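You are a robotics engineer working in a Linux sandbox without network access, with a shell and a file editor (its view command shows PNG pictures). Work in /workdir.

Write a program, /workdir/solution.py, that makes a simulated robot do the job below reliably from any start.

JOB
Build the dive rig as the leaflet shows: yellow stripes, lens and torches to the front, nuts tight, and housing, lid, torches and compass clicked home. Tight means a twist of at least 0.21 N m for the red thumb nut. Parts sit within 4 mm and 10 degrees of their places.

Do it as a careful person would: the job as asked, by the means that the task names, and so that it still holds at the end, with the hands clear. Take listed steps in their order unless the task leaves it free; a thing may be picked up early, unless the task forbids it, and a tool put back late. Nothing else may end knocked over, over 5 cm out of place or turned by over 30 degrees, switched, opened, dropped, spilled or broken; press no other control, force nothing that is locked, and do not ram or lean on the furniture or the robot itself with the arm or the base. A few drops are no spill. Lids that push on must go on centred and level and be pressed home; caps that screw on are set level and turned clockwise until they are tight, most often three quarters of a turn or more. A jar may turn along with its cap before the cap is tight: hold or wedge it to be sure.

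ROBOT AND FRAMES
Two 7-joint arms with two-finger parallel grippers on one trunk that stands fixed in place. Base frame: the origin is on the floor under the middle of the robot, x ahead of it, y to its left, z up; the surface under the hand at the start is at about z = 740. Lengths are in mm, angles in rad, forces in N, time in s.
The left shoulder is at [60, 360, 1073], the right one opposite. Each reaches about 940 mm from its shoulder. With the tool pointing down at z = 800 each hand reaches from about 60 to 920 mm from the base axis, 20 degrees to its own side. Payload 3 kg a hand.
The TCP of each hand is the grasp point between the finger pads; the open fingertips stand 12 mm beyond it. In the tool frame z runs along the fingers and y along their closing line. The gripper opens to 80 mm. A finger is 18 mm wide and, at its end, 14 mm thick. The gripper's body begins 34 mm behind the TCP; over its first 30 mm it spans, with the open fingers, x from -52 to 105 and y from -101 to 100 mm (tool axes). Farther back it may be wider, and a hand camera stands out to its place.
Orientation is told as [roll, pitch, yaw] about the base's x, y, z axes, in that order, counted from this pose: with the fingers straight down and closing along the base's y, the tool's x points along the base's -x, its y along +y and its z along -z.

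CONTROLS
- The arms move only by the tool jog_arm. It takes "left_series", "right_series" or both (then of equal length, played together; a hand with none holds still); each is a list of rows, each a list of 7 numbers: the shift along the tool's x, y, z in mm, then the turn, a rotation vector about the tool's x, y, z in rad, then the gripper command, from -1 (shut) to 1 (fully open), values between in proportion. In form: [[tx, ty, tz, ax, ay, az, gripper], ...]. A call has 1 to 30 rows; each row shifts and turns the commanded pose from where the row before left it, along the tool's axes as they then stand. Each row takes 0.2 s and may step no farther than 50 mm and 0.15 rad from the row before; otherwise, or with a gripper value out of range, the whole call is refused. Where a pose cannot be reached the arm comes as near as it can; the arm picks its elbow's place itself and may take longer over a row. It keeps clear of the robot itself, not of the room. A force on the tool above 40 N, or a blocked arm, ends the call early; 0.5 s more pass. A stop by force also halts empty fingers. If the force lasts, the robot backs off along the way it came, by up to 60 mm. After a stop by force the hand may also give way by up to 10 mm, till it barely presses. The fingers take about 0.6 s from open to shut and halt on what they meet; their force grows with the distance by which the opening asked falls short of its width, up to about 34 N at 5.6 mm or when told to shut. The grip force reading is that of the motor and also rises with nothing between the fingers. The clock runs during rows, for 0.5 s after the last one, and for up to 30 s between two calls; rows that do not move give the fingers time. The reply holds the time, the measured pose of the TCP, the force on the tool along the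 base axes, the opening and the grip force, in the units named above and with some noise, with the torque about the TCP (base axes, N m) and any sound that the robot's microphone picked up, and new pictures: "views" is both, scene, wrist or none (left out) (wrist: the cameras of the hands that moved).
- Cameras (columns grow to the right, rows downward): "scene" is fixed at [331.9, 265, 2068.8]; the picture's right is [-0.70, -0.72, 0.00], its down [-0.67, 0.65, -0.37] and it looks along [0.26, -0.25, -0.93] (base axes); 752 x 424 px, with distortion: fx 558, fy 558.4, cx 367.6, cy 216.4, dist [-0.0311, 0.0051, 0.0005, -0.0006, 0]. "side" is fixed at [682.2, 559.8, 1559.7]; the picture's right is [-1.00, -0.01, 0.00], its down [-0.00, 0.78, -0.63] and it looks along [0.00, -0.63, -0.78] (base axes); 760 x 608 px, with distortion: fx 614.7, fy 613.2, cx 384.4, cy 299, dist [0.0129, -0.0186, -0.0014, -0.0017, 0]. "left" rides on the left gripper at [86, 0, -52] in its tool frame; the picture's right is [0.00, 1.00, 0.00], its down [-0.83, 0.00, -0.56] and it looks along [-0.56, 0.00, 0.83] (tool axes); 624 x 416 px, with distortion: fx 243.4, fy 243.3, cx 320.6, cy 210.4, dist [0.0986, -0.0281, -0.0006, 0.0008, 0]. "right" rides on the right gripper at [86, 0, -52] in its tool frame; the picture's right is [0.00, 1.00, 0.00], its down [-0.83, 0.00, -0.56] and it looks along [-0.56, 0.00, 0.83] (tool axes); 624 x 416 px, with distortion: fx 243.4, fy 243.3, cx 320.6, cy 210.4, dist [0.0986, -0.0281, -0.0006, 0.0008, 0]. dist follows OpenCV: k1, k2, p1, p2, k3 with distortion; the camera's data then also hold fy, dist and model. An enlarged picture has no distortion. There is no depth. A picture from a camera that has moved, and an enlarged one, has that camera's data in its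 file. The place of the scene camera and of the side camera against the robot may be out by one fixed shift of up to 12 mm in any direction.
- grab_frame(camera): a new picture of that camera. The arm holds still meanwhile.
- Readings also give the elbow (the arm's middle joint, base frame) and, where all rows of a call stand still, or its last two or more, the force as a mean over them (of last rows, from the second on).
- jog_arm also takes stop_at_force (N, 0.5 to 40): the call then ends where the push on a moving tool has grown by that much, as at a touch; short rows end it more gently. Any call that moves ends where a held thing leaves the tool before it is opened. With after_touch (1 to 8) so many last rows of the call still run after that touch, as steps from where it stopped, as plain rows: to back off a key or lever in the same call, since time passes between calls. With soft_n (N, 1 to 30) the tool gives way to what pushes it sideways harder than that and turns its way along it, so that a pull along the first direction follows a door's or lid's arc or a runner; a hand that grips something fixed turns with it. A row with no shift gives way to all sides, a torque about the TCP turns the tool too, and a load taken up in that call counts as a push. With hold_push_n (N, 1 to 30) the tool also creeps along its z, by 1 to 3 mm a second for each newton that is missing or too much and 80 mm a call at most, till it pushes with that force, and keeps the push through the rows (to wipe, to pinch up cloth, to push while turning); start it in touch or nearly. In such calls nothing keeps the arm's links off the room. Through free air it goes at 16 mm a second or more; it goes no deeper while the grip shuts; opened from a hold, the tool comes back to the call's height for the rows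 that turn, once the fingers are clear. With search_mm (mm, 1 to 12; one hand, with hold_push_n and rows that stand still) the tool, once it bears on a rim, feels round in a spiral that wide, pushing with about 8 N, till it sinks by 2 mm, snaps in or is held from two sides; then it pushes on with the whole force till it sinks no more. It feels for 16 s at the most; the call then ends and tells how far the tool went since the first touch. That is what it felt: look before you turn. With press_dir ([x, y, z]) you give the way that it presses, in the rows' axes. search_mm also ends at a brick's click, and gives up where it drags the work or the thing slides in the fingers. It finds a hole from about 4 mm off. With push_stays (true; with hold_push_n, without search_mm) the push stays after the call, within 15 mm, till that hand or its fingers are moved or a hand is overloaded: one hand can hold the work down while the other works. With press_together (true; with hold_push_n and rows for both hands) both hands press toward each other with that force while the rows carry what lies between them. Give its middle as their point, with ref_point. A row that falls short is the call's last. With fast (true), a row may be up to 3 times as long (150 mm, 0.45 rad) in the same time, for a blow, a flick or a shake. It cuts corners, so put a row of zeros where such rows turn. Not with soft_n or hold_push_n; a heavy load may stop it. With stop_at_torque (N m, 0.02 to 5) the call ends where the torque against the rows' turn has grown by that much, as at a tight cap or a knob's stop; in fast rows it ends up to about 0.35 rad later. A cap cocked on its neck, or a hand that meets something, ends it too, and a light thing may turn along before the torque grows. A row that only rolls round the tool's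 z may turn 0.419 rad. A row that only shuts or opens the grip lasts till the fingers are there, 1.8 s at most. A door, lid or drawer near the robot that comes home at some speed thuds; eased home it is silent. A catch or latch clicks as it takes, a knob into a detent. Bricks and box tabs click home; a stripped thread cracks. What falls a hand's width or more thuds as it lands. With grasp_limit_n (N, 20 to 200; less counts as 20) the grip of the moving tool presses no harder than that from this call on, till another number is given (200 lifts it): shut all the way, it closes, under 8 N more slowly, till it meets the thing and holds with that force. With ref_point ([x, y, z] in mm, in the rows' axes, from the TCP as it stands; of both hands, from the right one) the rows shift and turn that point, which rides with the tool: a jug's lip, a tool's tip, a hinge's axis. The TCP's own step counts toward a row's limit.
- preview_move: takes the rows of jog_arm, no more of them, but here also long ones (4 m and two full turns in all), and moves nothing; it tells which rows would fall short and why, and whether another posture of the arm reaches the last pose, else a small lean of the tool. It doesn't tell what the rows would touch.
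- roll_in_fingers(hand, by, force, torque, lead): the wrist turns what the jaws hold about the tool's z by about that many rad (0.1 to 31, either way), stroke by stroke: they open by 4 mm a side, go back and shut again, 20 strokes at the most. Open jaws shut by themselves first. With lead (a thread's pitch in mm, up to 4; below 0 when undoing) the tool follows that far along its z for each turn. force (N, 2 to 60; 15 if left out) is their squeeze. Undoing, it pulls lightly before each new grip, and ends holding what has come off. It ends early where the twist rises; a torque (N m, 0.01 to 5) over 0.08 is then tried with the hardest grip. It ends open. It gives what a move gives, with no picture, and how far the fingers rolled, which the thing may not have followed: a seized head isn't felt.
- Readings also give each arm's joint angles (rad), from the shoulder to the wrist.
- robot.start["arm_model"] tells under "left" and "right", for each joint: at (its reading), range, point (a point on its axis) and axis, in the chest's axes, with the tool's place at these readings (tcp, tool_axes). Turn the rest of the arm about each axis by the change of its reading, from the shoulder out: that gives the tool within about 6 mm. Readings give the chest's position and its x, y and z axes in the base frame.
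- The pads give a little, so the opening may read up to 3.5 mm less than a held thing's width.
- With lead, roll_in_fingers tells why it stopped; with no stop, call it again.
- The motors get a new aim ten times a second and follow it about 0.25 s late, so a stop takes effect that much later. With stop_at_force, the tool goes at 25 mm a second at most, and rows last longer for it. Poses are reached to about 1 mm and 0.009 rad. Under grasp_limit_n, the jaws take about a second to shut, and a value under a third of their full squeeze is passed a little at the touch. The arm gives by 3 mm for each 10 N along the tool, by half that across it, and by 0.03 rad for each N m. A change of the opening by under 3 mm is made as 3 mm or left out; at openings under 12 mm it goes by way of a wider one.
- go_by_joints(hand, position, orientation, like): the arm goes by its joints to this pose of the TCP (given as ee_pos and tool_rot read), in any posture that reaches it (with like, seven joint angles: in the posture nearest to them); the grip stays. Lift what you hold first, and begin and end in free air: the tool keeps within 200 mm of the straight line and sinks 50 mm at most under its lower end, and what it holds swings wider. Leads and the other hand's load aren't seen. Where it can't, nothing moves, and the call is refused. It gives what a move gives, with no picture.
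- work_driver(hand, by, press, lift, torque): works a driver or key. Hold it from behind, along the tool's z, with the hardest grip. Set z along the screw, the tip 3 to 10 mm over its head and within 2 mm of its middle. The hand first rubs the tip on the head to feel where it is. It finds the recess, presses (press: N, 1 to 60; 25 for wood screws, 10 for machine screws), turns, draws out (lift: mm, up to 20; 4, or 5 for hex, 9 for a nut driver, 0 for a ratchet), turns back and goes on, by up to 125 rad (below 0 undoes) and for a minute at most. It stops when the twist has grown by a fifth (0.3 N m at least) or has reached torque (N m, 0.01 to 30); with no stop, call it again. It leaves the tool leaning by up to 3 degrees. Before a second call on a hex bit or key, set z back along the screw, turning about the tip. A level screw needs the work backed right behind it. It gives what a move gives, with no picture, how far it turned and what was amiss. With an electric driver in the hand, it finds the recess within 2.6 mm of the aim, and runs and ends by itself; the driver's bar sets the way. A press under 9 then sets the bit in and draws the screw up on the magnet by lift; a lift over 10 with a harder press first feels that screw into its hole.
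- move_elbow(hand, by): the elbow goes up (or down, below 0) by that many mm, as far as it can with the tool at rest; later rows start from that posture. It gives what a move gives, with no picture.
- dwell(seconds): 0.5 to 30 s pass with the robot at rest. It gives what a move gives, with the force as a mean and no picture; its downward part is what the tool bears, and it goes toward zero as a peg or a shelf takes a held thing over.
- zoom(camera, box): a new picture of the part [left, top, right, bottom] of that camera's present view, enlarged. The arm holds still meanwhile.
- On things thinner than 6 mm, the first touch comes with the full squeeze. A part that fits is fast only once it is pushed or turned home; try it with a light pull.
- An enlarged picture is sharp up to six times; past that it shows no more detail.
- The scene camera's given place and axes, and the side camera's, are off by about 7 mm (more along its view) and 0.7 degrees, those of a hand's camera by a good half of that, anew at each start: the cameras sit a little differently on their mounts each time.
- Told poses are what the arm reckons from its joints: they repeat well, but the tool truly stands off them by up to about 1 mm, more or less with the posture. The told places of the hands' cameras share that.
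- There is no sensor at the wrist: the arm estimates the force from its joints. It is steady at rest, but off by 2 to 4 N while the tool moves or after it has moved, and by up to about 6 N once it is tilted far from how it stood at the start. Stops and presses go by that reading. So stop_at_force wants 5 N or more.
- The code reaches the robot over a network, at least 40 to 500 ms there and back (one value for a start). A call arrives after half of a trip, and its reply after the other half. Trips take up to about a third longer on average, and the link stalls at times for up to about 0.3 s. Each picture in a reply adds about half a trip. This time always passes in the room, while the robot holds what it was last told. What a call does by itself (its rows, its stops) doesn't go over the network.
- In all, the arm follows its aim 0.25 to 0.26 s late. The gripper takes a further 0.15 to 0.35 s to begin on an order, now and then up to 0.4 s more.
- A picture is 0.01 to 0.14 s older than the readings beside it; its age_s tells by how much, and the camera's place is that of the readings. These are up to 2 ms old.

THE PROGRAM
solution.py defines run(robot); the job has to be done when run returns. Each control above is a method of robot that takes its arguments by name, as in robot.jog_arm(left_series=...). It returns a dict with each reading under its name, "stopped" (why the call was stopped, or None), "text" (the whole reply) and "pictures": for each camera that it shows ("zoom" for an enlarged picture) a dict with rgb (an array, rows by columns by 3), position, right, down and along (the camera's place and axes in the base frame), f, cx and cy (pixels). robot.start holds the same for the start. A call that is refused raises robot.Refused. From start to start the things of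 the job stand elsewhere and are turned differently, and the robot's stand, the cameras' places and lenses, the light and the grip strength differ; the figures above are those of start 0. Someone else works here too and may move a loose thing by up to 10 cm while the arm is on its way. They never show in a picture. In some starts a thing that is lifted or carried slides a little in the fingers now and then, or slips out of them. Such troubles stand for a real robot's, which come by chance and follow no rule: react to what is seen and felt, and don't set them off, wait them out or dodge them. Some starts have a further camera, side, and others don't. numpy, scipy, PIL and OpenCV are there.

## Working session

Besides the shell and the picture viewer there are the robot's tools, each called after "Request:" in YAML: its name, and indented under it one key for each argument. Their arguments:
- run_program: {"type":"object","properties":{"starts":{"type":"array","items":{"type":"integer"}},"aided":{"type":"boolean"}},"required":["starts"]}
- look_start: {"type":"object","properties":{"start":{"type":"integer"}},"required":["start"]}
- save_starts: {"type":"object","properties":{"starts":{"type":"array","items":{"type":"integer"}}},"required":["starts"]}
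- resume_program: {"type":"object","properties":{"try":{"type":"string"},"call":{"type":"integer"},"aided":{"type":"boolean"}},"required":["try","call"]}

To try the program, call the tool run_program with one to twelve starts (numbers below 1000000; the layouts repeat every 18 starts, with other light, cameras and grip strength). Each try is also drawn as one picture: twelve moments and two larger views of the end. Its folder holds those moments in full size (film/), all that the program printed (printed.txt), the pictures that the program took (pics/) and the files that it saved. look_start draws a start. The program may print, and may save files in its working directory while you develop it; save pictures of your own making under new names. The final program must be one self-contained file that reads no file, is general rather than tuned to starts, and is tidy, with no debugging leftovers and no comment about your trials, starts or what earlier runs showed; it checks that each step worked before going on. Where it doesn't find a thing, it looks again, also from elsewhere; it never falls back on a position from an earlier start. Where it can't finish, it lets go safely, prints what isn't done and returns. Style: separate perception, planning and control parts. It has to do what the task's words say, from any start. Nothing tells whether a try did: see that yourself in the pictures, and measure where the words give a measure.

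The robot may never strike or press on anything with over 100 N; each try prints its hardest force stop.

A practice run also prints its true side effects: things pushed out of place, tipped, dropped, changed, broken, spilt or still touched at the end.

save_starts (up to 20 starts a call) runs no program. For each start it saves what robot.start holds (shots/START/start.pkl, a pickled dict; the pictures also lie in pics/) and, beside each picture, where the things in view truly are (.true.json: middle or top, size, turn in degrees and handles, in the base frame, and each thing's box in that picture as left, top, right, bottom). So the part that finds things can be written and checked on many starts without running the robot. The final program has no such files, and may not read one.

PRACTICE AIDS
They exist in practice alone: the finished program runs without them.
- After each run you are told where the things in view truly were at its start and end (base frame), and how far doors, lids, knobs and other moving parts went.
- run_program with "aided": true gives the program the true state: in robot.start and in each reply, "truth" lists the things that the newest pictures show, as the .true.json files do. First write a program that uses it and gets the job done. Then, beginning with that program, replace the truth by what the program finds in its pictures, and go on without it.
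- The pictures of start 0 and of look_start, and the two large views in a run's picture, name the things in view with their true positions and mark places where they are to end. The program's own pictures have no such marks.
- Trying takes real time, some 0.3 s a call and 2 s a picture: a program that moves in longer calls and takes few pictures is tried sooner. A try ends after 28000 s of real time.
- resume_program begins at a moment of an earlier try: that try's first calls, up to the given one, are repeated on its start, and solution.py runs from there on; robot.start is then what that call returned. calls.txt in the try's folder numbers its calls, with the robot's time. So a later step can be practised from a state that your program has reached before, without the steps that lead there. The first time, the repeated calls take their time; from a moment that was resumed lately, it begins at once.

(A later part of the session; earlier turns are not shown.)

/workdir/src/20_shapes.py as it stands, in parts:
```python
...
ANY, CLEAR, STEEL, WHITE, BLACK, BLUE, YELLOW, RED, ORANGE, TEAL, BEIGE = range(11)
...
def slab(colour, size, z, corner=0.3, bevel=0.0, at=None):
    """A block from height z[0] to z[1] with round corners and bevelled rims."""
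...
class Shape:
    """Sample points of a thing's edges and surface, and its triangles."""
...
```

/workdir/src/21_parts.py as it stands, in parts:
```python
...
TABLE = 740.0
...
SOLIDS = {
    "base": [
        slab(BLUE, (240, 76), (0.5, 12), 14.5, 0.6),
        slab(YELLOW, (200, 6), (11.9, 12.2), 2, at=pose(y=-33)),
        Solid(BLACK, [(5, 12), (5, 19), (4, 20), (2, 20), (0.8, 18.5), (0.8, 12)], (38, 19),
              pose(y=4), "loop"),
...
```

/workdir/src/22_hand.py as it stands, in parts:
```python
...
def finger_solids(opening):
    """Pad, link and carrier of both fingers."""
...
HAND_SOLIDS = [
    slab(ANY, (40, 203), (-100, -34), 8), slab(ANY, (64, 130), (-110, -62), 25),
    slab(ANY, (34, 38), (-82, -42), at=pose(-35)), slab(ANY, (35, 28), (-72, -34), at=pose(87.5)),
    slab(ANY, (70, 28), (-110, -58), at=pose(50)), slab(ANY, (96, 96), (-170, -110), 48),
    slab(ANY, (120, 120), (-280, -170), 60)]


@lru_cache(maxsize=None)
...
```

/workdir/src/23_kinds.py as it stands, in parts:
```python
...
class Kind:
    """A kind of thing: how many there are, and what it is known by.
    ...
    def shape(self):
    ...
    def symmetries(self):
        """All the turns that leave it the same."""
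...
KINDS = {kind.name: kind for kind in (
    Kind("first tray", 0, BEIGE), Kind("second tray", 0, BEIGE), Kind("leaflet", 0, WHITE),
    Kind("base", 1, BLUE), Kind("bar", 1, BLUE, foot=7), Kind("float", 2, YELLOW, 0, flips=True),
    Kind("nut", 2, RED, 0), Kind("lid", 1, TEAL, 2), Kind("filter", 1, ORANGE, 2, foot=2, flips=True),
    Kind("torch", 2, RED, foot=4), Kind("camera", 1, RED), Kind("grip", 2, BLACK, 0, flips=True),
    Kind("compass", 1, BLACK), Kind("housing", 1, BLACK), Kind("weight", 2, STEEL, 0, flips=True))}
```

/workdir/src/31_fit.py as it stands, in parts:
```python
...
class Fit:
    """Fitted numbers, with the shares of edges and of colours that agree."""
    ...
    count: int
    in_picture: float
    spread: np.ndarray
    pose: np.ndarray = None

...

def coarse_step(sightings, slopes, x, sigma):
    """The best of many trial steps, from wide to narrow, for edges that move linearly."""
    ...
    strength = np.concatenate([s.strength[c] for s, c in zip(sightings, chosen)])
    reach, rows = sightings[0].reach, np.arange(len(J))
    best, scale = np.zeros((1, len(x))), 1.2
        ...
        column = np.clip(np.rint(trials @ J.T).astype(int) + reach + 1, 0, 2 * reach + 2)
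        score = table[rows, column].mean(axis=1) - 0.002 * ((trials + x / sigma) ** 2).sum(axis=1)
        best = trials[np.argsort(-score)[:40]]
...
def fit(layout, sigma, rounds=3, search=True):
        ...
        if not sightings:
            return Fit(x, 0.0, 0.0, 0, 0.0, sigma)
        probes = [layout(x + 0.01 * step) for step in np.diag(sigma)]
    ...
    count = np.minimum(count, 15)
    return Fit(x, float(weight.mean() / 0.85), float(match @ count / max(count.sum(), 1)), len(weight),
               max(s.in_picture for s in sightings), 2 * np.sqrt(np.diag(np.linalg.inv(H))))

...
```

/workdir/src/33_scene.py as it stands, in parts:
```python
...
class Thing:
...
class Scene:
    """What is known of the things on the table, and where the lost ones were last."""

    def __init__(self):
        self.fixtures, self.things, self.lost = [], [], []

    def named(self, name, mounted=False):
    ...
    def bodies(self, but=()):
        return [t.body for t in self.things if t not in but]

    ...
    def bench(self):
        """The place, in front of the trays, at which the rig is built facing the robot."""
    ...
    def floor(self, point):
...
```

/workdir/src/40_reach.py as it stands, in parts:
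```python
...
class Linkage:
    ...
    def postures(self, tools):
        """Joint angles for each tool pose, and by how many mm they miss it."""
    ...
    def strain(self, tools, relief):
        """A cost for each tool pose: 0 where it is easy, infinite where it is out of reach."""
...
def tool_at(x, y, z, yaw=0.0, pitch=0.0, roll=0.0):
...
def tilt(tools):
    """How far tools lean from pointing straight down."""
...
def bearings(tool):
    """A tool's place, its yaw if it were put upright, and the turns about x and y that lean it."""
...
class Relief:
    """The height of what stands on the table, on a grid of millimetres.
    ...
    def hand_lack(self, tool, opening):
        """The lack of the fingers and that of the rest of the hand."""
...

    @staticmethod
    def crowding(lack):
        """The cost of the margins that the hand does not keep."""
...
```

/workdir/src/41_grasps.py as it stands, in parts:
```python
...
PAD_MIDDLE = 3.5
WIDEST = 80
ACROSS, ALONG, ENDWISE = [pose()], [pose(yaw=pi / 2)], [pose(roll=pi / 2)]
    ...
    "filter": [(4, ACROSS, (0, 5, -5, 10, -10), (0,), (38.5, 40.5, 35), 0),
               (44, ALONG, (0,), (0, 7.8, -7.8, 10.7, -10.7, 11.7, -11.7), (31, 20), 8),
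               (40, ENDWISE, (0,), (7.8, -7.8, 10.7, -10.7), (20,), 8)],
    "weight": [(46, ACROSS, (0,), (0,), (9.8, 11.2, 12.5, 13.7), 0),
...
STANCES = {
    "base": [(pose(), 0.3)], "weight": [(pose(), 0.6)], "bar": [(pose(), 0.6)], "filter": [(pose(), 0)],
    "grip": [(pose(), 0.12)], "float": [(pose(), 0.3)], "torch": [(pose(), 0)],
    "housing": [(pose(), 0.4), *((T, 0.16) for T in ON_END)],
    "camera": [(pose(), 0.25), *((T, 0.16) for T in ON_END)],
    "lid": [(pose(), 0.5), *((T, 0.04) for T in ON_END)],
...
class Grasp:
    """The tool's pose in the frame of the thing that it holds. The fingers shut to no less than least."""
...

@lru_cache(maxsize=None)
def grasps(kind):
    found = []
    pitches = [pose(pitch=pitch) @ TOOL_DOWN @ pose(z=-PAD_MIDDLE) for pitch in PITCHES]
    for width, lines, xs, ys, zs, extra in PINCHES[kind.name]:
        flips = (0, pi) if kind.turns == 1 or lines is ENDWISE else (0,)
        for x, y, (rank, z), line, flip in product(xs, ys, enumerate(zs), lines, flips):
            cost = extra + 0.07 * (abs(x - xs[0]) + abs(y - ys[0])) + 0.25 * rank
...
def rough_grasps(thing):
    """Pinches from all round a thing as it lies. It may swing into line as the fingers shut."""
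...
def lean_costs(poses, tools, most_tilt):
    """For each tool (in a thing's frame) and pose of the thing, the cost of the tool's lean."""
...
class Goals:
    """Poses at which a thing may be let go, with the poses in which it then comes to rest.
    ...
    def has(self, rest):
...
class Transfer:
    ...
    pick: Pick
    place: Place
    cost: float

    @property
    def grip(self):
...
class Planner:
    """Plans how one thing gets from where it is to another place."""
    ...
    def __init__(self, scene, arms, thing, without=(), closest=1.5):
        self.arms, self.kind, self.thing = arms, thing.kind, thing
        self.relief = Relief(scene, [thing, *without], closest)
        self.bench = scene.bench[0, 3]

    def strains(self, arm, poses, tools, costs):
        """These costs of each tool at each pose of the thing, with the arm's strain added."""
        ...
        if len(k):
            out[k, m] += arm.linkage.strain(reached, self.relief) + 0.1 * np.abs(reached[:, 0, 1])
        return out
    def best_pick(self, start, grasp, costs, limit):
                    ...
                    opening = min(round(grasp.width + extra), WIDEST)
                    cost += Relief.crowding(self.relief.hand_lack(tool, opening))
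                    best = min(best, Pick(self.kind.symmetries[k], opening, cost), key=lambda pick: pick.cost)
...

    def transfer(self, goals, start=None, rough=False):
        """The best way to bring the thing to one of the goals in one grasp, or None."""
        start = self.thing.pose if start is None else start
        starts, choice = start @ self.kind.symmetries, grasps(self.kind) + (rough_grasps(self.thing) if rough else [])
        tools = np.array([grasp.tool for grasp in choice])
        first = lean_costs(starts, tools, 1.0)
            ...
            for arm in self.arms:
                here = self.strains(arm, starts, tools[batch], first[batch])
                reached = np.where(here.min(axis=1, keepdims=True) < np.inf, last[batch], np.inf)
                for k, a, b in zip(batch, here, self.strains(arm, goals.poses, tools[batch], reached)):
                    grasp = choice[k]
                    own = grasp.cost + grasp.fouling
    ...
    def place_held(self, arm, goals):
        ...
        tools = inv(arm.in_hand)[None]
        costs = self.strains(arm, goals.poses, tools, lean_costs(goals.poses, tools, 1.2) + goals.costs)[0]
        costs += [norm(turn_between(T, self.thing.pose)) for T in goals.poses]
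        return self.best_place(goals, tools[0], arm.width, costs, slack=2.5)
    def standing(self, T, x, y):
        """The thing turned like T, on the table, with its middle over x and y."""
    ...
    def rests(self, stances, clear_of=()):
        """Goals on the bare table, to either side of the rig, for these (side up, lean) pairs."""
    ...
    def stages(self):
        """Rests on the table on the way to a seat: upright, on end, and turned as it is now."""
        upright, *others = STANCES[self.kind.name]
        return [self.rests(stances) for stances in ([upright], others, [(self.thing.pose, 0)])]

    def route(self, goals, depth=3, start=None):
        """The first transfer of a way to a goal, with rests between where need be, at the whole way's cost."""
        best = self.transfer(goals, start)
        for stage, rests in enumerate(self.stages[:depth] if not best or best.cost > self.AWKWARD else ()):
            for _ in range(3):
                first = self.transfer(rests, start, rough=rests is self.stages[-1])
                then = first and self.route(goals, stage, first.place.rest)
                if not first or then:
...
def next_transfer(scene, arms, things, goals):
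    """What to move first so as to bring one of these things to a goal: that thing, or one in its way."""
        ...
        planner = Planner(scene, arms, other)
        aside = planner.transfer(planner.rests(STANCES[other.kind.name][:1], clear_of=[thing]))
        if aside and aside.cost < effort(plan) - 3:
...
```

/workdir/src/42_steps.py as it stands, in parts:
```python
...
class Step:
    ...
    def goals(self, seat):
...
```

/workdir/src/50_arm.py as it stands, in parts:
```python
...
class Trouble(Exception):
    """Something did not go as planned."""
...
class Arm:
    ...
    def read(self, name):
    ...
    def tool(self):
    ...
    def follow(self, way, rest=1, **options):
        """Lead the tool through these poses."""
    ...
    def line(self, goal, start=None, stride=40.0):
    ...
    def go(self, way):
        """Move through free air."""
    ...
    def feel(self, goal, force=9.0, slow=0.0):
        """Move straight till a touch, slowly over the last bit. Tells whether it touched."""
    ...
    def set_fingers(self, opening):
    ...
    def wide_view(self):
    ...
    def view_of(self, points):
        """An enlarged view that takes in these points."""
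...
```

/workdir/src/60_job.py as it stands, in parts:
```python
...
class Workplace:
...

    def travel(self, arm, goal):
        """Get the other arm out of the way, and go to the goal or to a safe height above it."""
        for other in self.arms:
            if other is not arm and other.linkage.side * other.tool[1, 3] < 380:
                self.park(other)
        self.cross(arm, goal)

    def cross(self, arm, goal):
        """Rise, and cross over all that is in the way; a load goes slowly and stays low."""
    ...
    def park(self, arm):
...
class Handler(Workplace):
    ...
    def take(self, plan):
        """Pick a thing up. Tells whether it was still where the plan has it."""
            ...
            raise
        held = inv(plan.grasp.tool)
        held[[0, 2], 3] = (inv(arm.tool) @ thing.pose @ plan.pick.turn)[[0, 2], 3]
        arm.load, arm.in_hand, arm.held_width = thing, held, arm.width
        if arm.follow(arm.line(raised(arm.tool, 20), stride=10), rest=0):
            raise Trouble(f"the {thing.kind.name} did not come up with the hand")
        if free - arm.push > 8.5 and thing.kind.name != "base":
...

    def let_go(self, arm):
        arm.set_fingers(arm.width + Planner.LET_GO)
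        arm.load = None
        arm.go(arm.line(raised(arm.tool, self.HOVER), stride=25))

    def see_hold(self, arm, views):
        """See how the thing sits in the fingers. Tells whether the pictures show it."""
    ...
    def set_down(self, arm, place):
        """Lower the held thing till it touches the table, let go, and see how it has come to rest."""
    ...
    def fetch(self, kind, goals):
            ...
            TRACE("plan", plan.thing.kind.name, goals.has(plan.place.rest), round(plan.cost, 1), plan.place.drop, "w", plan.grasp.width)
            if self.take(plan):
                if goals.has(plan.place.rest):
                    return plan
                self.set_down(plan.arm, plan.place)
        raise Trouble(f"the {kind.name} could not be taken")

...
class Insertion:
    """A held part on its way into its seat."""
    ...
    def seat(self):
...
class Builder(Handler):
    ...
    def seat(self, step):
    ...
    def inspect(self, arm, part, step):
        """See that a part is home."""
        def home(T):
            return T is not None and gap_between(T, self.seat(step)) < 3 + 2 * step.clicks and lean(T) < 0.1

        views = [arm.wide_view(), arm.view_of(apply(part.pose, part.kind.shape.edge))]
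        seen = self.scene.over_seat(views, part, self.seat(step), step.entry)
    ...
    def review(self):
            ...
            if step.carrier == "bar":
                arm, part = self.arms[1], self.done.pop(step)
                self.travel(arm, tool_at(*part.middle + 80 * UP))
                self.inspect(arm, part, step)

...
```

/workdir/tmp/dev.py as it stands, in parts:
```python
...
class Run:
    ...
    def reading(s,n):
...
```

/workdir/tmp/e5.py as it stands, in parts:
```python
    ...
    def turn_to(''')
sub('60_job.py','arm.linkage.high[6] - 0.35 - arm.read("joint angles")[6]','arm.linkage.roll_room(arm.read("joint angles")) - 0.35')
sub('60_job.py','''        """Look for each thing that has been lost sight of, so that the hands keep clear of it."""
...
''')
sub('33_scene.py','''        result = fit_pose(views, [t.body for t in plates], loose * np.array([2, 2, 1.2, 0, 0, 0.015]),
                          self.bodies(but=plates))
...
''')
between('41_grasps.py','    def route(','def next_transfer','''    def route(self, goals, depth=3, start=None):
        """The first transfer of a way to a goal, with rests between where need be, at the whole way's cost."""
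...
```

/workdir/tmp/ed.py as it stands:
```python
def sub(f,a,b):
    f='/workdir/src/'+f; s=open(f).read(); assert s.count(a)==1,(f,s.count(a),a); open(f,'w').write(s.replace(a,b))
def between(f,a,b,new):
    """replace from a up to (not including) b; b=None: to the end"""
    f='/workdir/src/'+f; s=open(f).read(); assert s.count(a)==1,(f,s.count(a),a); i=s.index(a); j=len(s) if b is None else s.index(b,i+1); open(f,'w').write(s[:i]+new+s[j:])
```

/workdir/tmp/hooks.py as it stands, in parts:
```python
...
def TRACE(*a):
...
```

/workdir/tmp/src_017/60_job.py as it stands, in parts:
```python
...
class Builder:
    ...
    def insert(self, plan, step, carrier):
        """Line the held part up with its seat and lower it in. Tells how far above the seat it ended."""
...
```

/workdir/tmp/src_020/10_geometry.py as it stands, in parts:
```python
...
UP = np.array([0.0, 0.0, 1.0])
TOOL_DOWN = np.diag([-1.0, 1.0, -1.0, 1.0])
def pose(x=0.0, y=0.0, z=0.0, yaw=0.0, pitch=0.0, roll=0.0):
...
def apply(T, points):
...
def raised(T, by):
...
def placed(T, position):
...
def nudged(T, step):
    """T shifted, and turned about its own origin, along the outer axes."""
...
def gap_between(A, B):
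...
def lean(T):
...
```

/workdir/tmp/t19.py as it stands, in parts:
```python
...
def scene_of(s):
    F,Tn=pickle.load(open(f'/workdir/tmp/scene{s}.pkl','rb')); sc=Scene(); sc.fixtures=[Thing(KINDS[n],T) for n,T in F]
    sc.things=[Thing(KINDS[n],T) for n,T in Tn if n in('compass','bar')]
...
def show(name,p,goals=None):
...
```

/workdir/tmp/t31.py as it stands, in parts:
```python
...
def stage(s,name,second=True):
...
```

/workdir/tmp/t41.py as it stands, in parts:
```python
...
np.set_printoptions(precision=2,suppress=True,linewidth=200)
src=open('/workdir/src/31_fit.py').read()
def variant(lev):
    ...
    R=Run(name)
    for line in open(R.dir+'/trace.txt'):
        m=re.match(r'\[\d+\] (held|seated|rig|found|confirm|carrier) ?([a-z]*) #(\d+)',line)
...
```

```bash
cd /workdir; cp -r src tmp/src_024; cat > tmp/e6.py <<'E'
import sys; sys.path.insert(0,'/workdir/tmp')
from ed import *
sub('31_fit.py','''def coarse_step(''','''def leverage(slopes):
    """Weights for edges that give more say to those that tell what few others do."""
    solved = np.linalg.solve(slopes.T @ slopes + 4 * np.eye(slopes.shape[1]), slopes.T)
    say = np.abs(np.einsum("ij,ji->i", slopes, solved)) ** 0.7 + 1e-9
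    return say / say.sum()


def coarse_step(''')
sub('31_fit.py','reach, rows = sightings[0].reach, np.arange(len(J))','reach, rows, say = sightings[0].reach, np.arange(len(J)), leverage(J)')
sub('31_fit.py','table[rows, column].mean(axis=1) -','table[rows, column] @ say -')
sub('31_fit.py','''    return Fit(x, float(weight.mean() / 0.85), float(match @ count / max(count.sum(), 1)), len(weight),
               max(s.in_picture for s in sightings), 2 * np.sqrt(np.diag(np.linalg.inv(H))))''',
'''    return Fit(x, float(weight @ leverage(J * sigma) / 0.85), float(match @ count / max(count.sum(), 1)),
               len(weight), max(s.in_picture for s in sightings))''')
sub('31_fit.py','    spread: np.ndarray\n','')
sub('31_fit.py','return Fit(x, 0.0, 0.0, 0, 0.0, sigma)','return Fit(x, 0.0, 0.0, 0, 0.0)')

# front inspection
sub('60_job.py','''        """See that a part is home."""
        def home(T):
            return T is not None and gap_between(T, self.seat(step)) < 3 + 2 * step.clicks and lean(T) < 0.1

''','''        """See, from the front, that a part is home."""
        def home(T):
            return T is not None and gap_between(T, self.seat(step)) < 3 + 2 * step.clicks and lean(T) < 0.1

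        self.travel(arm, tool_at(*part.middle + 70 * UP))
''')
sub('60_job.py','''                arm, part = self.arms[1], self.done.pop(step)
                self.travel(arm, tool_at(*part.middle + 80 * UP))
                self.inspect(arm, part, step)''','''                self.inspect(self.arms[1], self.done.pop(step), step)''')

# handover
sub('22_hand.py','''@lru_cache(maxsize=None)
def hand_points():''','''@lru_cache(maxsize=None)
def hand_shape(opening):
    return Shape(HAND_SOLIDS + finger_solids(opening), 2.5)


@lru_cache(maxsize=None)
def hand_points():''')
sub('33_scene.py','''    """What is known of the things on the table, and where the lost ones were last."""

    def __init__(self):
        self.fixtures, self.things, self.lost = [], [], []
''','''    """What is known of the things on the table, where the lost ones were last, and any hand in the way."""

    def __init__(self):
        self.fixtures, self.things, self.lost, self.hands = [], [], [], []
''')
sub('33_scene.py','return [t.body for t in self.things if t not in but]','return [t.body for t in self.things if t not in but] + self.hands')
sub('41_grasps.py','''(0, 7.8, -7.8, 10.7, -10.7, 11.7, -11.7), (31, 20), 8),
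               (40, ENDWISE, (0,), (7.8, -7.8, 10.7, -10.7), (20,), 8)],''','''(0, 7.6, -7.6, 9, -9), (31, 20, 13, 9), 8),
               (40, ENDWISE, (0,), (7.6, -7.6, 9, -9), (20,), 8)],''')
sub('41_grasps.py','''    place: Place
    cost: float
''','''    place: Place
    cost: float
    hands_over: bool = False
''')
sub('41_grasps.py','''    def transfer(self, goals, start=None, rough=False):
        """The best way to bring the thing to one of the goals in one grasp, or None."""
        start = self.thing.pose if start is None else start
        starts, choice = start @ self.kind.symmetries, grasps(self.kind) + (rough_grasps(self.thing) if rough else [])
''','''    def transfer(self, goals, start=None, choice=None):
        """The best way to bring the thing to one of the goals in one of a choice of grasps, or None."""
        start = self.thing.pose if start is None else start
        starts, choice = start @ self.kind.symmetries, choice or grasps(self.kind)
''')
sub('41_grasps.py','''    def route(self, goals, depth=3, start=None):
        """The first transfer of a way to a goal, with rests between where need be, at the whole way's cost."""
        best = self.transfer(goals, start)
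''','''    def offer(self, start):
        """For a thing too thin to stand: a way to hold it up by its foot for the other hand to take, or None."""
        if self.kind.name in STANCES:
            return None
        poses = pose(self.bench + 60, 0, TABLE + 260) @ self.kind.headings
        by_foot = [grasp for grasp in grasps(self.kind) if grasp.tool[2, 0] < -0.95 and grasp.tool[2, 3] < 15]
        plan = self.transfer(Goals(poses, poses, most_tilt=1.9), start, by_foot)
        return plan and replace(plan, hands_over=True)

    def route(self, goals, depth=3, start=None):
        """The first transfer of a way to a goal, with rests between where need be, at the whole way's cost."""
        best = self.transfer(goals, start) or self.offer(start)
''')
sub('41_grasps.py','''            for _ in range(3):
                first = self.transfer(rests, start, rough=rests is self.stages[-1])
''','''            choice = grasps(self.kind) + (rough_grasps(self.thing) if rests is self.stages[-1] else [])
            for _ in range(3):
                first = self.transfer(rests, start, choice)
''')
sub('41_grasps.py',''' "bar": [(pose(), 0.6)], "filter": [(pose(), 0)],''',''' "bar": [(pose(), 0.6)],''')
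sub('41_grasps.py','''        upright, *others = STANCES[self.kind.name]
        return [self.rests(stances) for stances in ([upright], others, [(self.thing.pose, 0)])]''','''        stances = STANCES.get(self.kind.name, [])
        return [self.rests(some) for some in (stances[:1], stances[1:], [(self.thing.pose, 0)])]''')
sub('41_grasps.py','STANCES[other.kind.name][:1]','STANCES.get(other.kind.name, [])[:1]')

sub('60_job.py','''        for other in self.arms:
            if other is not arm and other.linkage.side * other.tool[1, 3] < 380:
                self.park(other)
        self.cross(arm, goal)
''','''        other = self.other(arm)
        if other.linkage.side * other.tool[1, 3] < 380 and not self.scene.hands:
            self.park(other)
        self.cross(arm, goal)
''')
sub('60_job.py','''    def travel(self, arm, goal):''','''    def other(self, arm):
        return self.arms[arm is self.arms[0]]

    def travel(self, arm, goal):''')
sub('60_job.py','''        held = inv(plan.grasp.tool)
''','''        if self.other(arm).load is thing:
            self.let_go(self.other(arm), backward=True)
        held = inv(plan.grasp.tool)
''')
sub('60_job.py','''    def let_go(self, arm):
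        arm.set_fingers(arm.width + Planner.LET_GO)
        arm.load = None
        arm.go(arm.line(raised(arm.tool, self.HOVER), stride=25))
''','''    def let_go(self, arm, backward=False):
        arm.set_fingers(arm.width + Planner.LET_GO)
        arm.load = None
        arm.go(arm.line(arm.tool @ pose(z=-180) if backward else raised(arm.tool, self.HOVER), stride=25))

    def hand_over(self, giver, place, goals):
        """Hold a thing up and have the other hand take it, in a grasp that can bring it to a goal."""
        thing, taker = giver.load, self.other(giver)
        self.travel(giver, place.goal @ inv(giver.in_hand))
        self.see_hold(giver, [giver.wide_view(), giver.view_of(apply(thing.pose, thing.kind.shape.edge))])
        self.scene.hands, thing.failed = [(hand_shape(round(giver.width)), giver.tool)], []
        try:
            plan = Planner(self.scene, [taker], thing).transfer(goals)
            if not plan or not self.take(plan):
                raise Trouble(f"the {thing.kind.name} could not be passed from hand to hand")
            return plan
        except Trouble:
            if giver.load:
                self.let_go(taker)
                self.park(taker)
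            raise
        finally:
            self.scene.hands = []
''')
sub('60_job.py','''            if self.take(plan):
                if goals.has(plan.place.rest):
                    return plan
                self.set_down(plan.arm, plan.place)
''','''            if not self.take(plan):
                continue
            if plan.hands_over:
                return self.hand_over(plan.arm, plan.place, goals)
            if goals.has(plan.place.rest):
                return plan
            self.set_down(plan.arm, plan.place)
''')
E
python tmp/e6.py; grep -n "spread" src/*.py | grep -v "32_find"; cat tmp/t31.py
```

```text
from t19 import *
F=pickle.load(open('fallen.pkl','rb'))
def stage(s,name,second=True):
    sc=scene_of(s); base=sc.named('base')[0]
    if name=='base': return sc,base,Goals(sc.bench[None],sc.bench[None],0,.63)
    base.pose=sc.bench; base.mounted=True
    last=[k for k,st in enumerate(STEPS) if st.part==name][-1 if second else 0]
    for k,step in enumerate(STEPS):
        goal=sc.named(step.carrier,True)[0].pose@step.seat; t=sc.named(step.part)[0]
        if k==last: return sc,t,step.goals(goal)
        t.pose=goal; t.mounted=True
def solve(sc,t,goals):
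    out=[]
    for k in range(5):
        p=Planner(sc,arms,t).route(goals); out.append(show('',p))
        if not p: return False,out
        if any(gap_between(p.place.rest,g)<1 for g in goals.poses): return True,out
        t.pose=p.place.rest
    return False,out
LIES={'grip':[pose(pitch=pi/2)],'float':[pose(pitch=pi/2)],'torch':[F['6.11'][1],F['8.9'][1],pose(roll=-pi/2)],'filter':[pose(roll=pi/2)],'nut':[pose(pitch=pi/2),pose(pitch=pi)],'compass':[pose(pitch=pi/2)@pose(yaw=1),pose(pitch=pi)],
 'lid':[pose(pitch=pi),pose(roll=pi/2)],'camera':[pose(roll=pi/2),pose(roll=-pi/2),pose(pitch=pi),pose(pitch=pi/2)],'housing':[pose(roll=pi/2),pose(roll=-pi/2),pose(pitch=pi),pose(pitch=pi/2)],'weight':[pose(pitch=pi/2),pose(pitch=.3)],'bar':[pose(roll=pi/2),pose(roll=pi-.98)]}
if __name__=='__main__':
  rng=np.random.default_rng(int(os.environ.get('SEED',0)))
  for name in sys.argv[1:] or LIES:
    for k,L in enumerate(LIES[name]):
        sc,t,goals=stage(0,name); side=1 if name in('grip','filter','lid','camera','housing','weight') else -1
        t.pose=Planner(sc,arms,t).standing(pose(yaw=rng.uniform(0,2*pi))@L,sc.bench[0,3]+(0 if name!='bar' else -30),side*(270 if name!='bar' else 330))
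        t0=time.time(); ok,out=solve(sc,t,goals); print(name,k,ok,'%.0fs'%(time.time()-t0),'|'.join(out),flush=True)
```

```bash
cd /workdir/tmp; cat t19.py | head -40; cat > t42.py <<'E'
from t31 import *
rng=np.random.default_rng(0)
for s in (0,11,4,9):
  for where in ((0,270),(-70,30),(100,120),(20,-250),(180,200)):
    sc,t,goals=stage(s,'filter')
    P=Planner(sc,arms,t); t.pose=P.standing(pose(yaw=rng.uniform(0,2*pi))@pose(roll=pi/2),sc.bench[0,3]+where[0],where[1]); t.pose=raised(t.pose,sc.floor(t.middle)-TABLE)
    t0=time.time(); p=next_transfer(sc,arms,[t],goals); o=show('',p)
    if p and p.hands_over:
        G=p.place.goal@p.grasp.tool; sc.hands=[(hand_shape(44),G)]; t.pose=p.place.goal
        q=Planner(sc,[arms[p.arm is arms[0]]],t).transfer(goals); o+=' HAND %s | '%p.arm.linkage.postures(G[None])[0][0].round(1)+show('',q)
    print(s,where,'%.0fs'%(time.time()-t0),p and p.thing.kind.name,o,flush=True)
E
python t42.py
```

```text
from dev import *
import time,types
st=pickle.load(open('/workdir/shots/0/start.pkl','rb'))
chest=np.eye(4); chest[:3,:3]=np.array(st['chest axes']).T; chest[:3,3]=st['chest position']
arms=[types.SimpleNamespace(side=h,linkage=Linkage(st['arm_model'][h],chest)) for h in ('left','right')]
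def scene_of(s):
    F,Tn=pickle.load(open(f'/workdir/tmp/scene{s}.pkl','rb')); sc=Scene(); sc.fixtures=[Thing(KINDS[n],T) for n,T in F]
    sc.things=[Thing(KINDS[n],T) for n,T in Tn if n in('compass','bar')]
    sc.things+=[Thing(KINDS[n],T) for n,T in true_poses(s) if n!='bar' or not sc.named('bar')]
    return sc
def scene_run(run,name):
    S=pickle.load(open(glob.glob(f'/workdir/runs/{run}')[0]+'/states.pkl','rb'))[name]; sc=Scene()
    sc.fixtures=[Thing(KINDS[n],T) for n,T in S['fix']]; sc.things=[Thing(KINDS[n],T,m) for n,T,m in S['things']]; return sc
def sp(T): return np.sign(T[2,0])*tilt(T)
def show(name,p,goals=None):
    if not p: return name[:4]+' NONE'
    a=p.thing.pose@p.pick.turn@p.grasp.tool; b=p.place.goal@p.grasp.tool
    return '%s %s c%.1f w%.0f %.2f>%.2f'%(name[:4],p.arm.side[0],p.cost,p.grasp.width,sp(a),sp(b))+(' d%.0f'%p.place.drop if p.place.drop else '')+(' g%.2f'%lean(p.place.goal@inv(p.place.rest)) if lean(p.place.goal@inv(p.place.rest))>.01 else '')+(' T' if p.place.rest[2,3]<741 or abs(p.place.rest[1,3])>200 else '')
if __name__=='__main__':
  for s in sys.argv[1:]:
    sc=scene_of(int(s)) if s.isdigit() else scene_run(s,'base'); t0=time.time(); base=sc.named('base')[0]; out=[]
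    goal=sc.bench; p=Planner(sc,arms,base).route(Goals(goal[None],goal[None],0,.63)); out.append(show('base',p)); base.pose=goal; base.mounted=True
    for step in STEPS:
        goal=sc.named(step.carrier,True)[0].pose@step.seat
        g=step.goals(goal); p=next_transfer(sc,arms,sc.named(step.part),g)
        while p and not g.has(p.place.rest): out.append(show(p.thing.kind.name,p)); p.thing.pose=p.place.rest; p=next_transfer(sc,arms,sc.named(step.part),g)
        t=p.thing if p else sc.named(step.part)[0]; out.append(show(step.part,p)); t.pose=goal; t.mounted=True
    print(s,'%.0fs'%(time.time()-t0),' | '.join(out))
0 (0, 270) 3s filter  l c11.6 w44 0.10>-1.47 HAND [ 0.3  0.2  0.   2.3  1.8  1.3 -2.5] |  NONE
0 (-70, 30) 2s filter  l c12.1 w44 -0.10>-1.68 HAND [ 0.3  0.3  0.   2.3  1.9  1.5 -2.6] |  NONE
0 (100, 120) 1s filter  l c25.2 w40 0.00>0.00 T
0 (20, -250) 2s filter  r c11.4 w44 0.00>-1.57 HAND [ 0.3  0.3  0.   2.3  1.8  1.4 -2.6] |  NONE
0 (180, 200) 2s filter  l c11.4 w44 0.00>-1.57 HAND [ 0.3  0.3  0.   2.3  1.8  1.4 -2.6] |  NONE
11 (0, 270) 2s filter  l c11.4 w44 0.00>-1.57 HAND [ 0.3  0.4  0.   2.1  1.8  1.4 -2.5] |  NONE
11 (-70, 30) 1s None  NONE
11 (100, 120) 3s filter  l c15.6 w44 0.10>-1.47 HAND [ 0.3  0.3  0.   2.1  1.7  1.3 -2.5] |  NONE
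11 (20, -250) 2s filter  r c11.4 w44 0.00>-1.57 HAND [ 0.3  0.4  0.   2.1  1.8  1.4 -2.5] |  NONE
11 (180, 200) 2s filter  l c12.0 w44 0.00>-1.57 HAND [ 0.3  0.4  0.   2.1  1.8  1.4 -2.5] |  NONE
4 (0, 270) 2s filter  l c12.4 w44 0.10>-1.47 HAND [ 0.4  0.1 -0.   2.4  1.8  1.3 -2.6] |  NONE
4 (-70, 30) 1s filter  r c23.9 w40 -0.10>-0.10 T
4 (100, 120) 2s filter  l c11.4 w44 0.00>-1.57 HAND [ 0.4  0.2 -0.   2.4  1.9  1.4 -2.6] |  NONE
4 (20, -250) 2s filter  r c12.0 w44 0.10>-1.47 HAND [ 0.4  0.1  0.   2.4  1.8  1.3 -2.6] |  NONE
4 (180, 200) 2s grip  l c1.2 w29 -0.42>-0.42 T
9 (0, 270) 2s filter  l c12.4 w44 0.10>-1.47 HAND [ 0.4  0.1 -0.   2.4  1.8  1.3 -2.6] |  NONE
9 (-70, 30) 1s None  NONE
9 (100, 120) 1s filter  l c22.8 w40 0.10>0.10 T
9 (20, -250) 2s filter  r c12.0 w44 0.00>-1.57 HAND [ 0.4  0.2  0.   2.4  1.9  1.4 -2.6] |  NONE
9 (180, 200) 1s None  NONE
```

```bash
cd /workdir/tmp; cat > t43.py <<'E'
from t31 import *
np.set_printoptions(precision=2,suppress=True,linewidth=200)
sc,t,goals=stage(0,'filter')
P=Planner(sc,arms,t); t.pose=P.standing(pose(yaw=1)@pose(roll=pi/2),sc.bench[0,3],270)
p=next_transfer(sc,arms,[t],goals); G=p.place.goal@p.grasp.tool; print(p.grasp.tool,G,arms[0].linkage.low,arms[0].linkage.high,arms[1].linkage.low,arms[1].linkage.high)
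sc.hands=[(hand_shape(44),G)]; t.pose=p.place.goal
Q=Planner(sc,[arms[1]],t)
for g in grasps(t.kind):
    if g.width==4 and tilt(g.tool)<0.01 and abs(g.tool[0,3])<1:
        for S in t.kind.symmetries[:2]:
            T=t.pose@S@g.tool; print(T[:3,3],bearings(T)[3].round(2),arms[1].linkage.strain(T[None],Q.relief),Q.relief.hand_lack(T,11).ravel())
for yaw in (-.6,-.3,0,.3,.6):
    T=pose(480,0,1000,yaw)@p.grasp.tool; T=T if T[1,2]<0 else pose(480,0,1000,yaw+pi)@p.grasp.tool
    print(yaw,T[:3,2],arms[0].linkage.postures(T[None])[0][0])
E
python t43.py
```

```text
[[ -0.    -1.     0.    -0.  ]
 [ -0.1    0.     0.99 -12.48]
 [ -0.99   0.    -0.1   13.37]
 [  0.     0.     0.     1.  ]] [[   0.      1.     -0.    533.24]
 [   0.1    -0.     -0.99   12.48]
 [  -0.99    0.     -0.1  1013.37]
 [   0.      0.      0.      1.  ]] [-2.86 -1.73 -2.86  0.1  -2.86 -0.58 -3.65] [2.86 1.73 2.86 3.04 2.86 3.12 2.08] [-2.86 -1.73 -2.86  0.1  -2.86 -0.58 -3.65] [2.86 1.73 2.86 3.04 2.86 3.12 2.08]
[ 533.24    0.   1042.  ] 3.14 [0.33] [-289.   -289.   -289.    -16.62   -1.6    -0.85    0.65    3.65]
[ 533.24    0.   1042.  ] -0.0 [0.33] [-289.   -289.   -289.    -16.62   -1.6    -0.85    0.65    3.65]
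[ 533.24    0.   1044.  ] 3.14 [0.33] [-291.   -291.   -291.    -18.62   -3.6    -2.85   -1.35    1.65]
[ 533.24    0.   1044.  ] -0.0 [0.33] [-291.   -291.   -291.    -18.62   -3.6    -2.85   -1.35    1.65]
[ 533.24    0.   1038.5 ] 3.14 [0.33] [-285.5  -285.5  -285.5   -13.12    1.9     2.65    4.15    7.15]
[ 533.24    0.   1038.5 ] -0.0 [0.33] [-285.5  -285.5  -285.5   -13.12    1.9     2.65    4.15    7.15]
-0.6 [-0.56 -0.82 -0.1 ] [ 0.3   0.4   0.    2.01  1.28  1.69 -2.44]
-0.3 [-0.29 -0.95 -0.1 ] [ 0.32  0.24  0.    2.25  1.52  1.48 -2.49]
0 [-0.   -0.99 -0.1 ] [ 0.38  0.11 -0.    2.43  1.83  1.27 -2.56]
0.3 [ 0.29 -0.95 -0.1 ] [ 0.49  0.   -0.    2.56  2.22  1.08 -2.69]
0.6 [ 0.56 -0.82 -0.1 ] [ 0.62 -0.06 -0.    2.61  2.69  0.92 -2.89]
```

```bash
cd /workdir; cat > tmp/e7.py <<'E'
import sys; sys.path.insert(0,'/workdir/tmp')
from ed import *
sub('22_hand.py','''@lru_cache(maxsize=None)
def hand_shape(opening):
    return Shape(HAND_SOLIDS + finger_solids(opening), 2.5)


''','')
sub('22_hand.py','''    slab(ANY, (120, 120), (-280, -170), 60)]
''','''    slab(ANY, (120, 120), (-280, -170), 60)]
SOLIDS["giving hand"] = HAND_SOLIDS + finger_solids(44)
''')
sub('23_kinds.py','''Kind("leaflet", 0, WHITE),
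''','''Kind("leaflet", 0, WHITE),
    Kind("giving hand", 0, ANY),
''')
sub('33_scene.py','return [t.body for t in self.things if t not in but] + self.hands','return [t.body for t in self.things + self.hands if t not in but]')
sub('60_job.py','[(hand_shape(round(giver.width)), giver.tool)], []','[Thing(KINDS["giving hand"], giver.tool)], []')
sub('41_grasps.py','''        self.relief = Relief(scene, [thing, *without], closest)
''','''        self.relief = Relief(scene, [thing, *without, *scene.hands], closest)
        self.at_start = Relief(scene, [thing, *without], closest) if scene.hands else self.relief
''')
sub('41_grasps.py','''    def strains(self, arm, poses, tools, costs):''','''    @staticmethod
    def strains(arm, relief, poses, tools, costs):''')
sub('41_grasps.py','arm.linkage.strain(reached, self.relief)','arm.linkage.strain(reached, relief)')
sub('41_grasps.py','cost += Relief.crowding(self.relief.hand_lack(tool, opening))','cost += Relief.crowding(self.at_start.hand_lack(tool, opening))')
sub('41_grasps.py','''                here = self.strains(arm, starts, tools[batch], first[batch])
''','''                here = self.strains(arm, self.at_start, starts, tools[batch], first[batch])
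''')
sub('41_grasps.py','''                for k, a, b in zip(batch, here, self.strains(arm, goals.poses, tools[batch], reached)):
''','''                there = self.strains(arm, self.relief, goals.poses, tools[batch], reached)
                for k, a, b in zip(batch, here, there):
''')
sub('41_grasps.py','''        costs = self.strains(arm, goals.poses, tools, lean_costs(goals.poses, tools, 1.2) + goals.costs)[0]
''','''        costs = lean_costs(goals.poses, tools, 1.2) + goals.costs
        costs = self.strains(arm, self.relief, goals.poses, tools, costs)[0]
''')
sub('41_grasps.py','(31, 20, 13, 9), 8)','(31, 20, 9), 8)')
E
python tmp/e7.py; cd tmp; sed -i "s/sc.hands=\[(hand_shape(44),G)\]/sc.hands=[Thing(KINDS['giving hand'],G)]/" t42.py; python t42.py
```

```text
0 (0, 270) 2s filter  l c11.7 w44 0.10>-1.47 HAND [ 0.3  0.2  0.   2.3  1.8  1.3 -2.5] |  r c3.3 w4 0.21>0.21 d17
0 (-70, 30) 1s filter  l c12.0 w44 -0.10>-1.68 HAND [ 0.3  0.3  0.   2.3  1.9  1.5 -2.6] |  r c2.2 w4 0.21>0.21 d19
0 (100, 120) 1s filter  l c25.2 w40 0.00>0.00 T
0 (20, -250) 1s filter  r c11.4 w44 0.00>-1.57 HAND [ 0.3  0.3  0.   2.3  1.8  1.4 -2.6] |  l c2.5 w4 0.21>0.21 d19
0 (180, 200) 1s filter  l c11.4 w44 0.00>-1.57 HAND [ 0.3  0.3  0.   2.3  1.8  1.4 -2.6] |  r c2.5 w4 0.21>0.21 d19
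11 (0, 270) 1s filter  l c11.4 w44 0.00>-1.57 HAND [ 0.3  0.4  0.   2.1  1.8  1.4 -2.5] |  r c2.5 w4 0.21>0.21 d19
11 (-70, 30) 1s None  NONE
11 (100, 120) 2s filter  l c15.3 w44 0.10>-1.47 HAND [ 0.3  0.3  0.   2.1  1.7  1.3 -2.5] |  r c3.3 w4 0.21>0.21 d17
11 (20, -250) 1s filter  r c11.4 w44 0.00>-1.57 HAND [ 0.3  0.4  0.   2.1  1.8  1.4 -2.5] |  l c2.5 w4 0.21>0.21 d19
11 (180, 200) 1s filter  l c11.7 w44 0.00>-1.57 HAND [ 0.3  0.4  0.   2.1  1.8  1.4 -2.5] |  r c2.5 w4 0.21>0.21 d19
4 (0, 270) 1s filter  l c12.4 w44 0.00>-1.57 HAND [ 0.4  0.2 -0.   2.4  1.9  1.4 -2.6] |  r c2.5 w4 0.21>0.21 d19
4 (-70, 30) 1s filter  r c23.9 w40 -0.10>-0.10 T
4 (100, 120) 1s filter  l c11.4 w44 0.00>-1.57 HAND [ 0.4  0.2 -0.   2.4  1.9  1.4 -2.6] |  r c2.5 w4 0.21>0.21 d19
4 (20, -250) 1s filter  r c12.0 w44 0.10>-1.47 HAND [ 0.4  0.1  0.   2.4  1.8  1.3 -2.6] |  l c3.3 w4 0.21>0.21 d17
4 (180, 200) 2s grip  l c1.2 w29 -0.42>-0.42 T
9 (0, 270) 1s filter  l c12.4 w44 -0.10>-1.68 HAND [ 0.3  0.2 -0.   2.4  1.9  1.5 -2.7] |  r c2.2 w4 0.21>0.21 d19
9 (-70, 30) 1s None  NONE
9 (100, 120) 1s filter  l c22.9 w40 0.10>0.10 T
9 (20, -250) 1s filter  r c11.9 w44 0.00>-1.57 HAND [ 0.4  0.2  0.   2.4  1.9  1.4 -2.6] |  l c2.5 w4 0.21>0.21 d19
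9 (180, 200) 1s None  NONE
```

```bash
cd /workdir; cat > tmp/e8.py <<'E'
import sys; sys.path.insert(0,'/workdir/tmp')
from ed import *
between('41_grasps.py','def rough_grasps','def lean_costs','''def rough_grasps(thing):
    """Pinches from all round a thing as it lies. It may swing into line as the fingers shut."""
    points, found = apply(thing.pose, thing.kind.shape.surface), []
    x, y, z = points.mean(axis=0)
    heights = np.maximum(np.linspace(z, points[:, 2].max() + 4, 4), points[:, 2].min() + 9.6)
    for yaw, height in product(np.arange(24) * pi / 12, np.unique(heights)):
        pinch = pose(x, y, height, yaw)
        local = apply(inv(pinch), points)
        across = local[(np.abs(local[:, 0]) < 16) & (local[:, 2] > -14), 1]
        if len(across) and np.ptp(across) < WIDEST - 7:
            pinch = inv(thing.pose) @ pinch @ pose(y=(across.min() + across.max()) / 2)
            width, cost = np.ptp(across), 10 + np.ptp(across) / 15 + (height - z) / 4
            found += [Grasp(thing.kind, pinch @ pose(pitch=pitch) @ TOOL_DOWN @ pose(z=-PAD_MIDDLE), width, 1, cost)
                      for pitch in np.arange(-4, 5) * 0.24]
    return found


''')
E
python tmp/e8.py; cd tmp; python t42.py | grep -v HAND; cat > t44.py <<'E'
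from dev import *
import re
for d in sorted(glob.glob('/workdir/runs/0[12][0-9]_*')):
    if not os.path.exists(d+'/trace.txt') or os.path.basename(d)<'017': continue
    L=open(d+'/trace.txt').read().split('\n'); idx=[i for i,l in enumerate(L) if 'TROUBLE' in l and ('left the tool' in l or 'slipped' in l or 'did not come up' in l)]
    if not idx: continue
    R=Run(os.path.basename(d))
    for i in idx:
        n=int(L[i][1:L[i].index(']')]); tk=[l for l in L[:i] if '] take' in l]
        if not tk: continue
        g=[l for l in L[:i] if 'gripped' in l][-1]; m=int(g[1:g.index(']')]); h=tk[-1].split()[3]
        a,b=R.reading(m-1),R.reading(n-1)
        print(os.path.basename(d),tk[-1].split()[2],'calls after grip',n-m,'dt %.1f'%(b['t']-a['t']),'from',np.round(a[h+'_ee_pos']),'to',np.round(b[h+'_ee_pos']))
E
python t44.py
```

```text
0 (100, 120) 1s filter  l c25.2 w40 0.00>0.00 T
11 (-70, 30) 1s filter  r c35.0 w55 0.00>0.00 T
4 (-70, 30) 0s filter  r c23.9 w40 -0.10>-0.10 T
4 (180, 200) 3s grip  l c1.2 w29 -0.42>-0.42 T
9 (-70, 30) 1s filter  l c36.9 w56 0.00>0.00 T
9 (100, 120) 1s filter  l c22.9 w40 0.10>0.10 T
9 (180, 200) 2s filter  l c33.0 w55 -0.00>-0.00 T
018_start2 bar calls after grip 5 dt 8.2 from [ 653. -398.  763.] to [443.   0. 909.]
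018_start2 nut calls after grip 1 dt 2.0 from [ 421. -250.  754.] to [ 421. -250.  775.]
018_start3 grip calls after grip 2 dt 3.2 from [606. 114. 820.] to [606. 115. 958.]
019_start4 weight calls after grip 1 dt 1.5 from [705. 226. 758.] to [705. 226. 778.]
019_start7 weight calls after grip 2 dt 4.6 from [771. 217. 758.] to [659. 267. 860.]
020_start1 torch calls after grip 2 dt 4.2 from [ 753. -199.  797.] to [ 754. -199.  776.]
020_start10 torch calls after grip 2 dt 3.3 from [ 417. -247.  790.] to [ 418. -207.  856.]
020_start9 weight calls after grip 2 dt 4.6 from [560. 148. 754.] to [469. 110. 895.]
022_start1 torch calls after grip 2 dt 4.5 from [ 820. -212.  796.] to [673. -66. 816.]
023_start20 torch calls after grip 2 dt 3.5 from [ 772. -213.  795.] to [ 670. -189.  819.]
023_start21 base calls after grip 1 dt 1.8 from [641. -16. 766.] to [641. -16. 786.]
023_start21 housing calls after grip 7 dt 13.5 from [694. 295. 782.] to [416.  -2. 805.]
023_start21 nut calls after grip 1 dt 1.7 from [ 634. -339.  760.] to [ 635. -339.  780.]
023_start28 nut calls after grip 2 dt 7.4 from [391. -56. 876.] to [416. -85. 914.]
023_start31 camera calls after grip 2 dt 2.7 from [685. 386. 784.] to [684. 386. 874.]
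023_start31 lid calls after grip 2 dt 3.0 from [622. 381. 760.] to [605. 337. 810.]
023_start31 nut calls after grip 2 dt 4.1 from [ 673. -225.  760.] to [582. -82. 866.]
023_start31 nut calls after grip 2 dt 4.0 from [474. 299. 756.] to [472. 193. 886.]
024_start49 grip calls after grip 2 dt 3.1 from [438. 300. 820.] to [446. 201. 917.]
024_start49 grip calls after grip 1 dt 1.4 from [442. 249. 818.] to [442. 249. 838.]
```

```bash
cd /workdir; cat > tmp/x_once.py <<'E'
# development only: drop each listed part once, at a given offset from the bench, with the tool turned
_carry = Insertion.carry_out
def _drop(self):
    todo = DROPS.get(self.step.part)
    if not todo: return _carry(self)
    dx, y, h, turn = todo.pop(0); arm = self.arm
    T = nudged(arm.tool, np.r_[0, 0, 0, turn]); T = placed(T, [self.scene.bench[0, 3] + dx, y, TABLE + h])
    self.work.travel(arm, T); arm.feel(T)
    arm.asked = 80.0; arm.follow([], rest=3); TRACE('DROPPED', self.part.pose[:3, 3].round())
    raise Trouble('dropped on purpose')
Insertion.carry_out = _drop
E
cat tmp/x_once.py > tmp/x1.py; echo "DROPS={'filter':[(60,170,90,(0,0,0.5)),(-75,40,80,(0,0,0.4))]}" >> tmp/x1.py
python tmp/build.py resume=024_start22:3_filter stop=5_weight extra=x1.py
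```

```text
resume at call 132
```

Request:
resume_program:
  try: "024_start22"
  call: 132

```text
start 22: the program ran to its end; ended at 555 s after 138 calls; force stops 0; side effects: none; picture: runs/025_start22/film.png
truly, at the start (base frame, mm): blue rig base middle [625.0, -5.0, 805.0], turned 51.0 degrees; steel trim weight middle [771.0, 222.0, 750.0], turned -92.0 degrees; black hand grip middle [760.0, 343.0, 786.0], turned 22.0 degrees; steel trim weight middle [705.0, 225.0, 750.0], turned -92.0 degrees; black hand grip middle [649.0, 232.0, 786.0], turned 35.0 degrees; white rig camera middle [763.0, 133.0, 762.0], turned -93.0 degrees; orange slide filter middle [583.0, 233.0, 766.0], turned -92.0 degrees; blue top bar middle [626.0, -407.0, 767.0], turned -1.0 degrees; yellow float middle [798.0, -137.0, 762.0], turned -136.0 degrees; yellow float middle [686.0, -250.0, 766.0], turned -171.0 degrees; open-top rig housing middle [700.0, 341.0, 763.0], turned -92.0 degrees; teal housing lid middle [575.0, 345.0, 752.0], turned -92.0 degrees; red thumb nut middle [623.0, -205.0, 752.0], turned 14.0 degrees; red thumb nut middle [622.0, -283.0, 752.0], turned -88.0 degrees; black dive torch middle [766.0, -216.0, 779.0], turned -88.0 degrees; black dive torch middle [768.0, -284.0, 779.0], turned -88.0 degrees
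truly, at the end (base frame, mm): blue rig base middle [420.0, 2.0, 805.0], turned -90.0 degrees; steel trim weight middle [771.0, 222.0, 750.0], turned -92.0 degrees; black hand grip middle [421.0, 300.0, 782.0], turned -158.0 degrees; steel trim weight middle [421.0, 95.0, 758.0], turned 43.0 degrees; black hand grip middle [423.0, 350.0, 782.0], turned 95.0 degrees; white rig camera middle [423.0, 3.0, 778.0], turned -90.0 degrees; orange slide filter middle [400.0, 2.0, 785.0], turned -90.0 degrees; blue top bar middle [626.0, -407.0, 767.0], turned -1.0 degrees; yellow float middle [798.0, -137.0, 762.0], turned -136.0 degrees; yellow float middle [686.0, -250.0, 766.0], turned -171.0 degrees; open-top rig housing middle [419.0, 2.0, 771.0], turned -90.0 degrees; teal housing lid middle [424.0, 2.0, 798.0], turned 89.0 degrees; red thumb nut middle [623.0, -205.0, 752.0], turned 14.0 degrees; red thumb nut middle [622.0, -283.0, 752.0], turned -88.0 degrees; black dive torch middle [766.0, -216.0, 779.0], turned -88.0 degrees; black dive torch middle [768.0, -284.0, 779.0], turned -88.0 degrees
Trying again: dropped on purpose.
Trying again: dropped on purpose.
calls 138 t 554.4 cpu 32
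```

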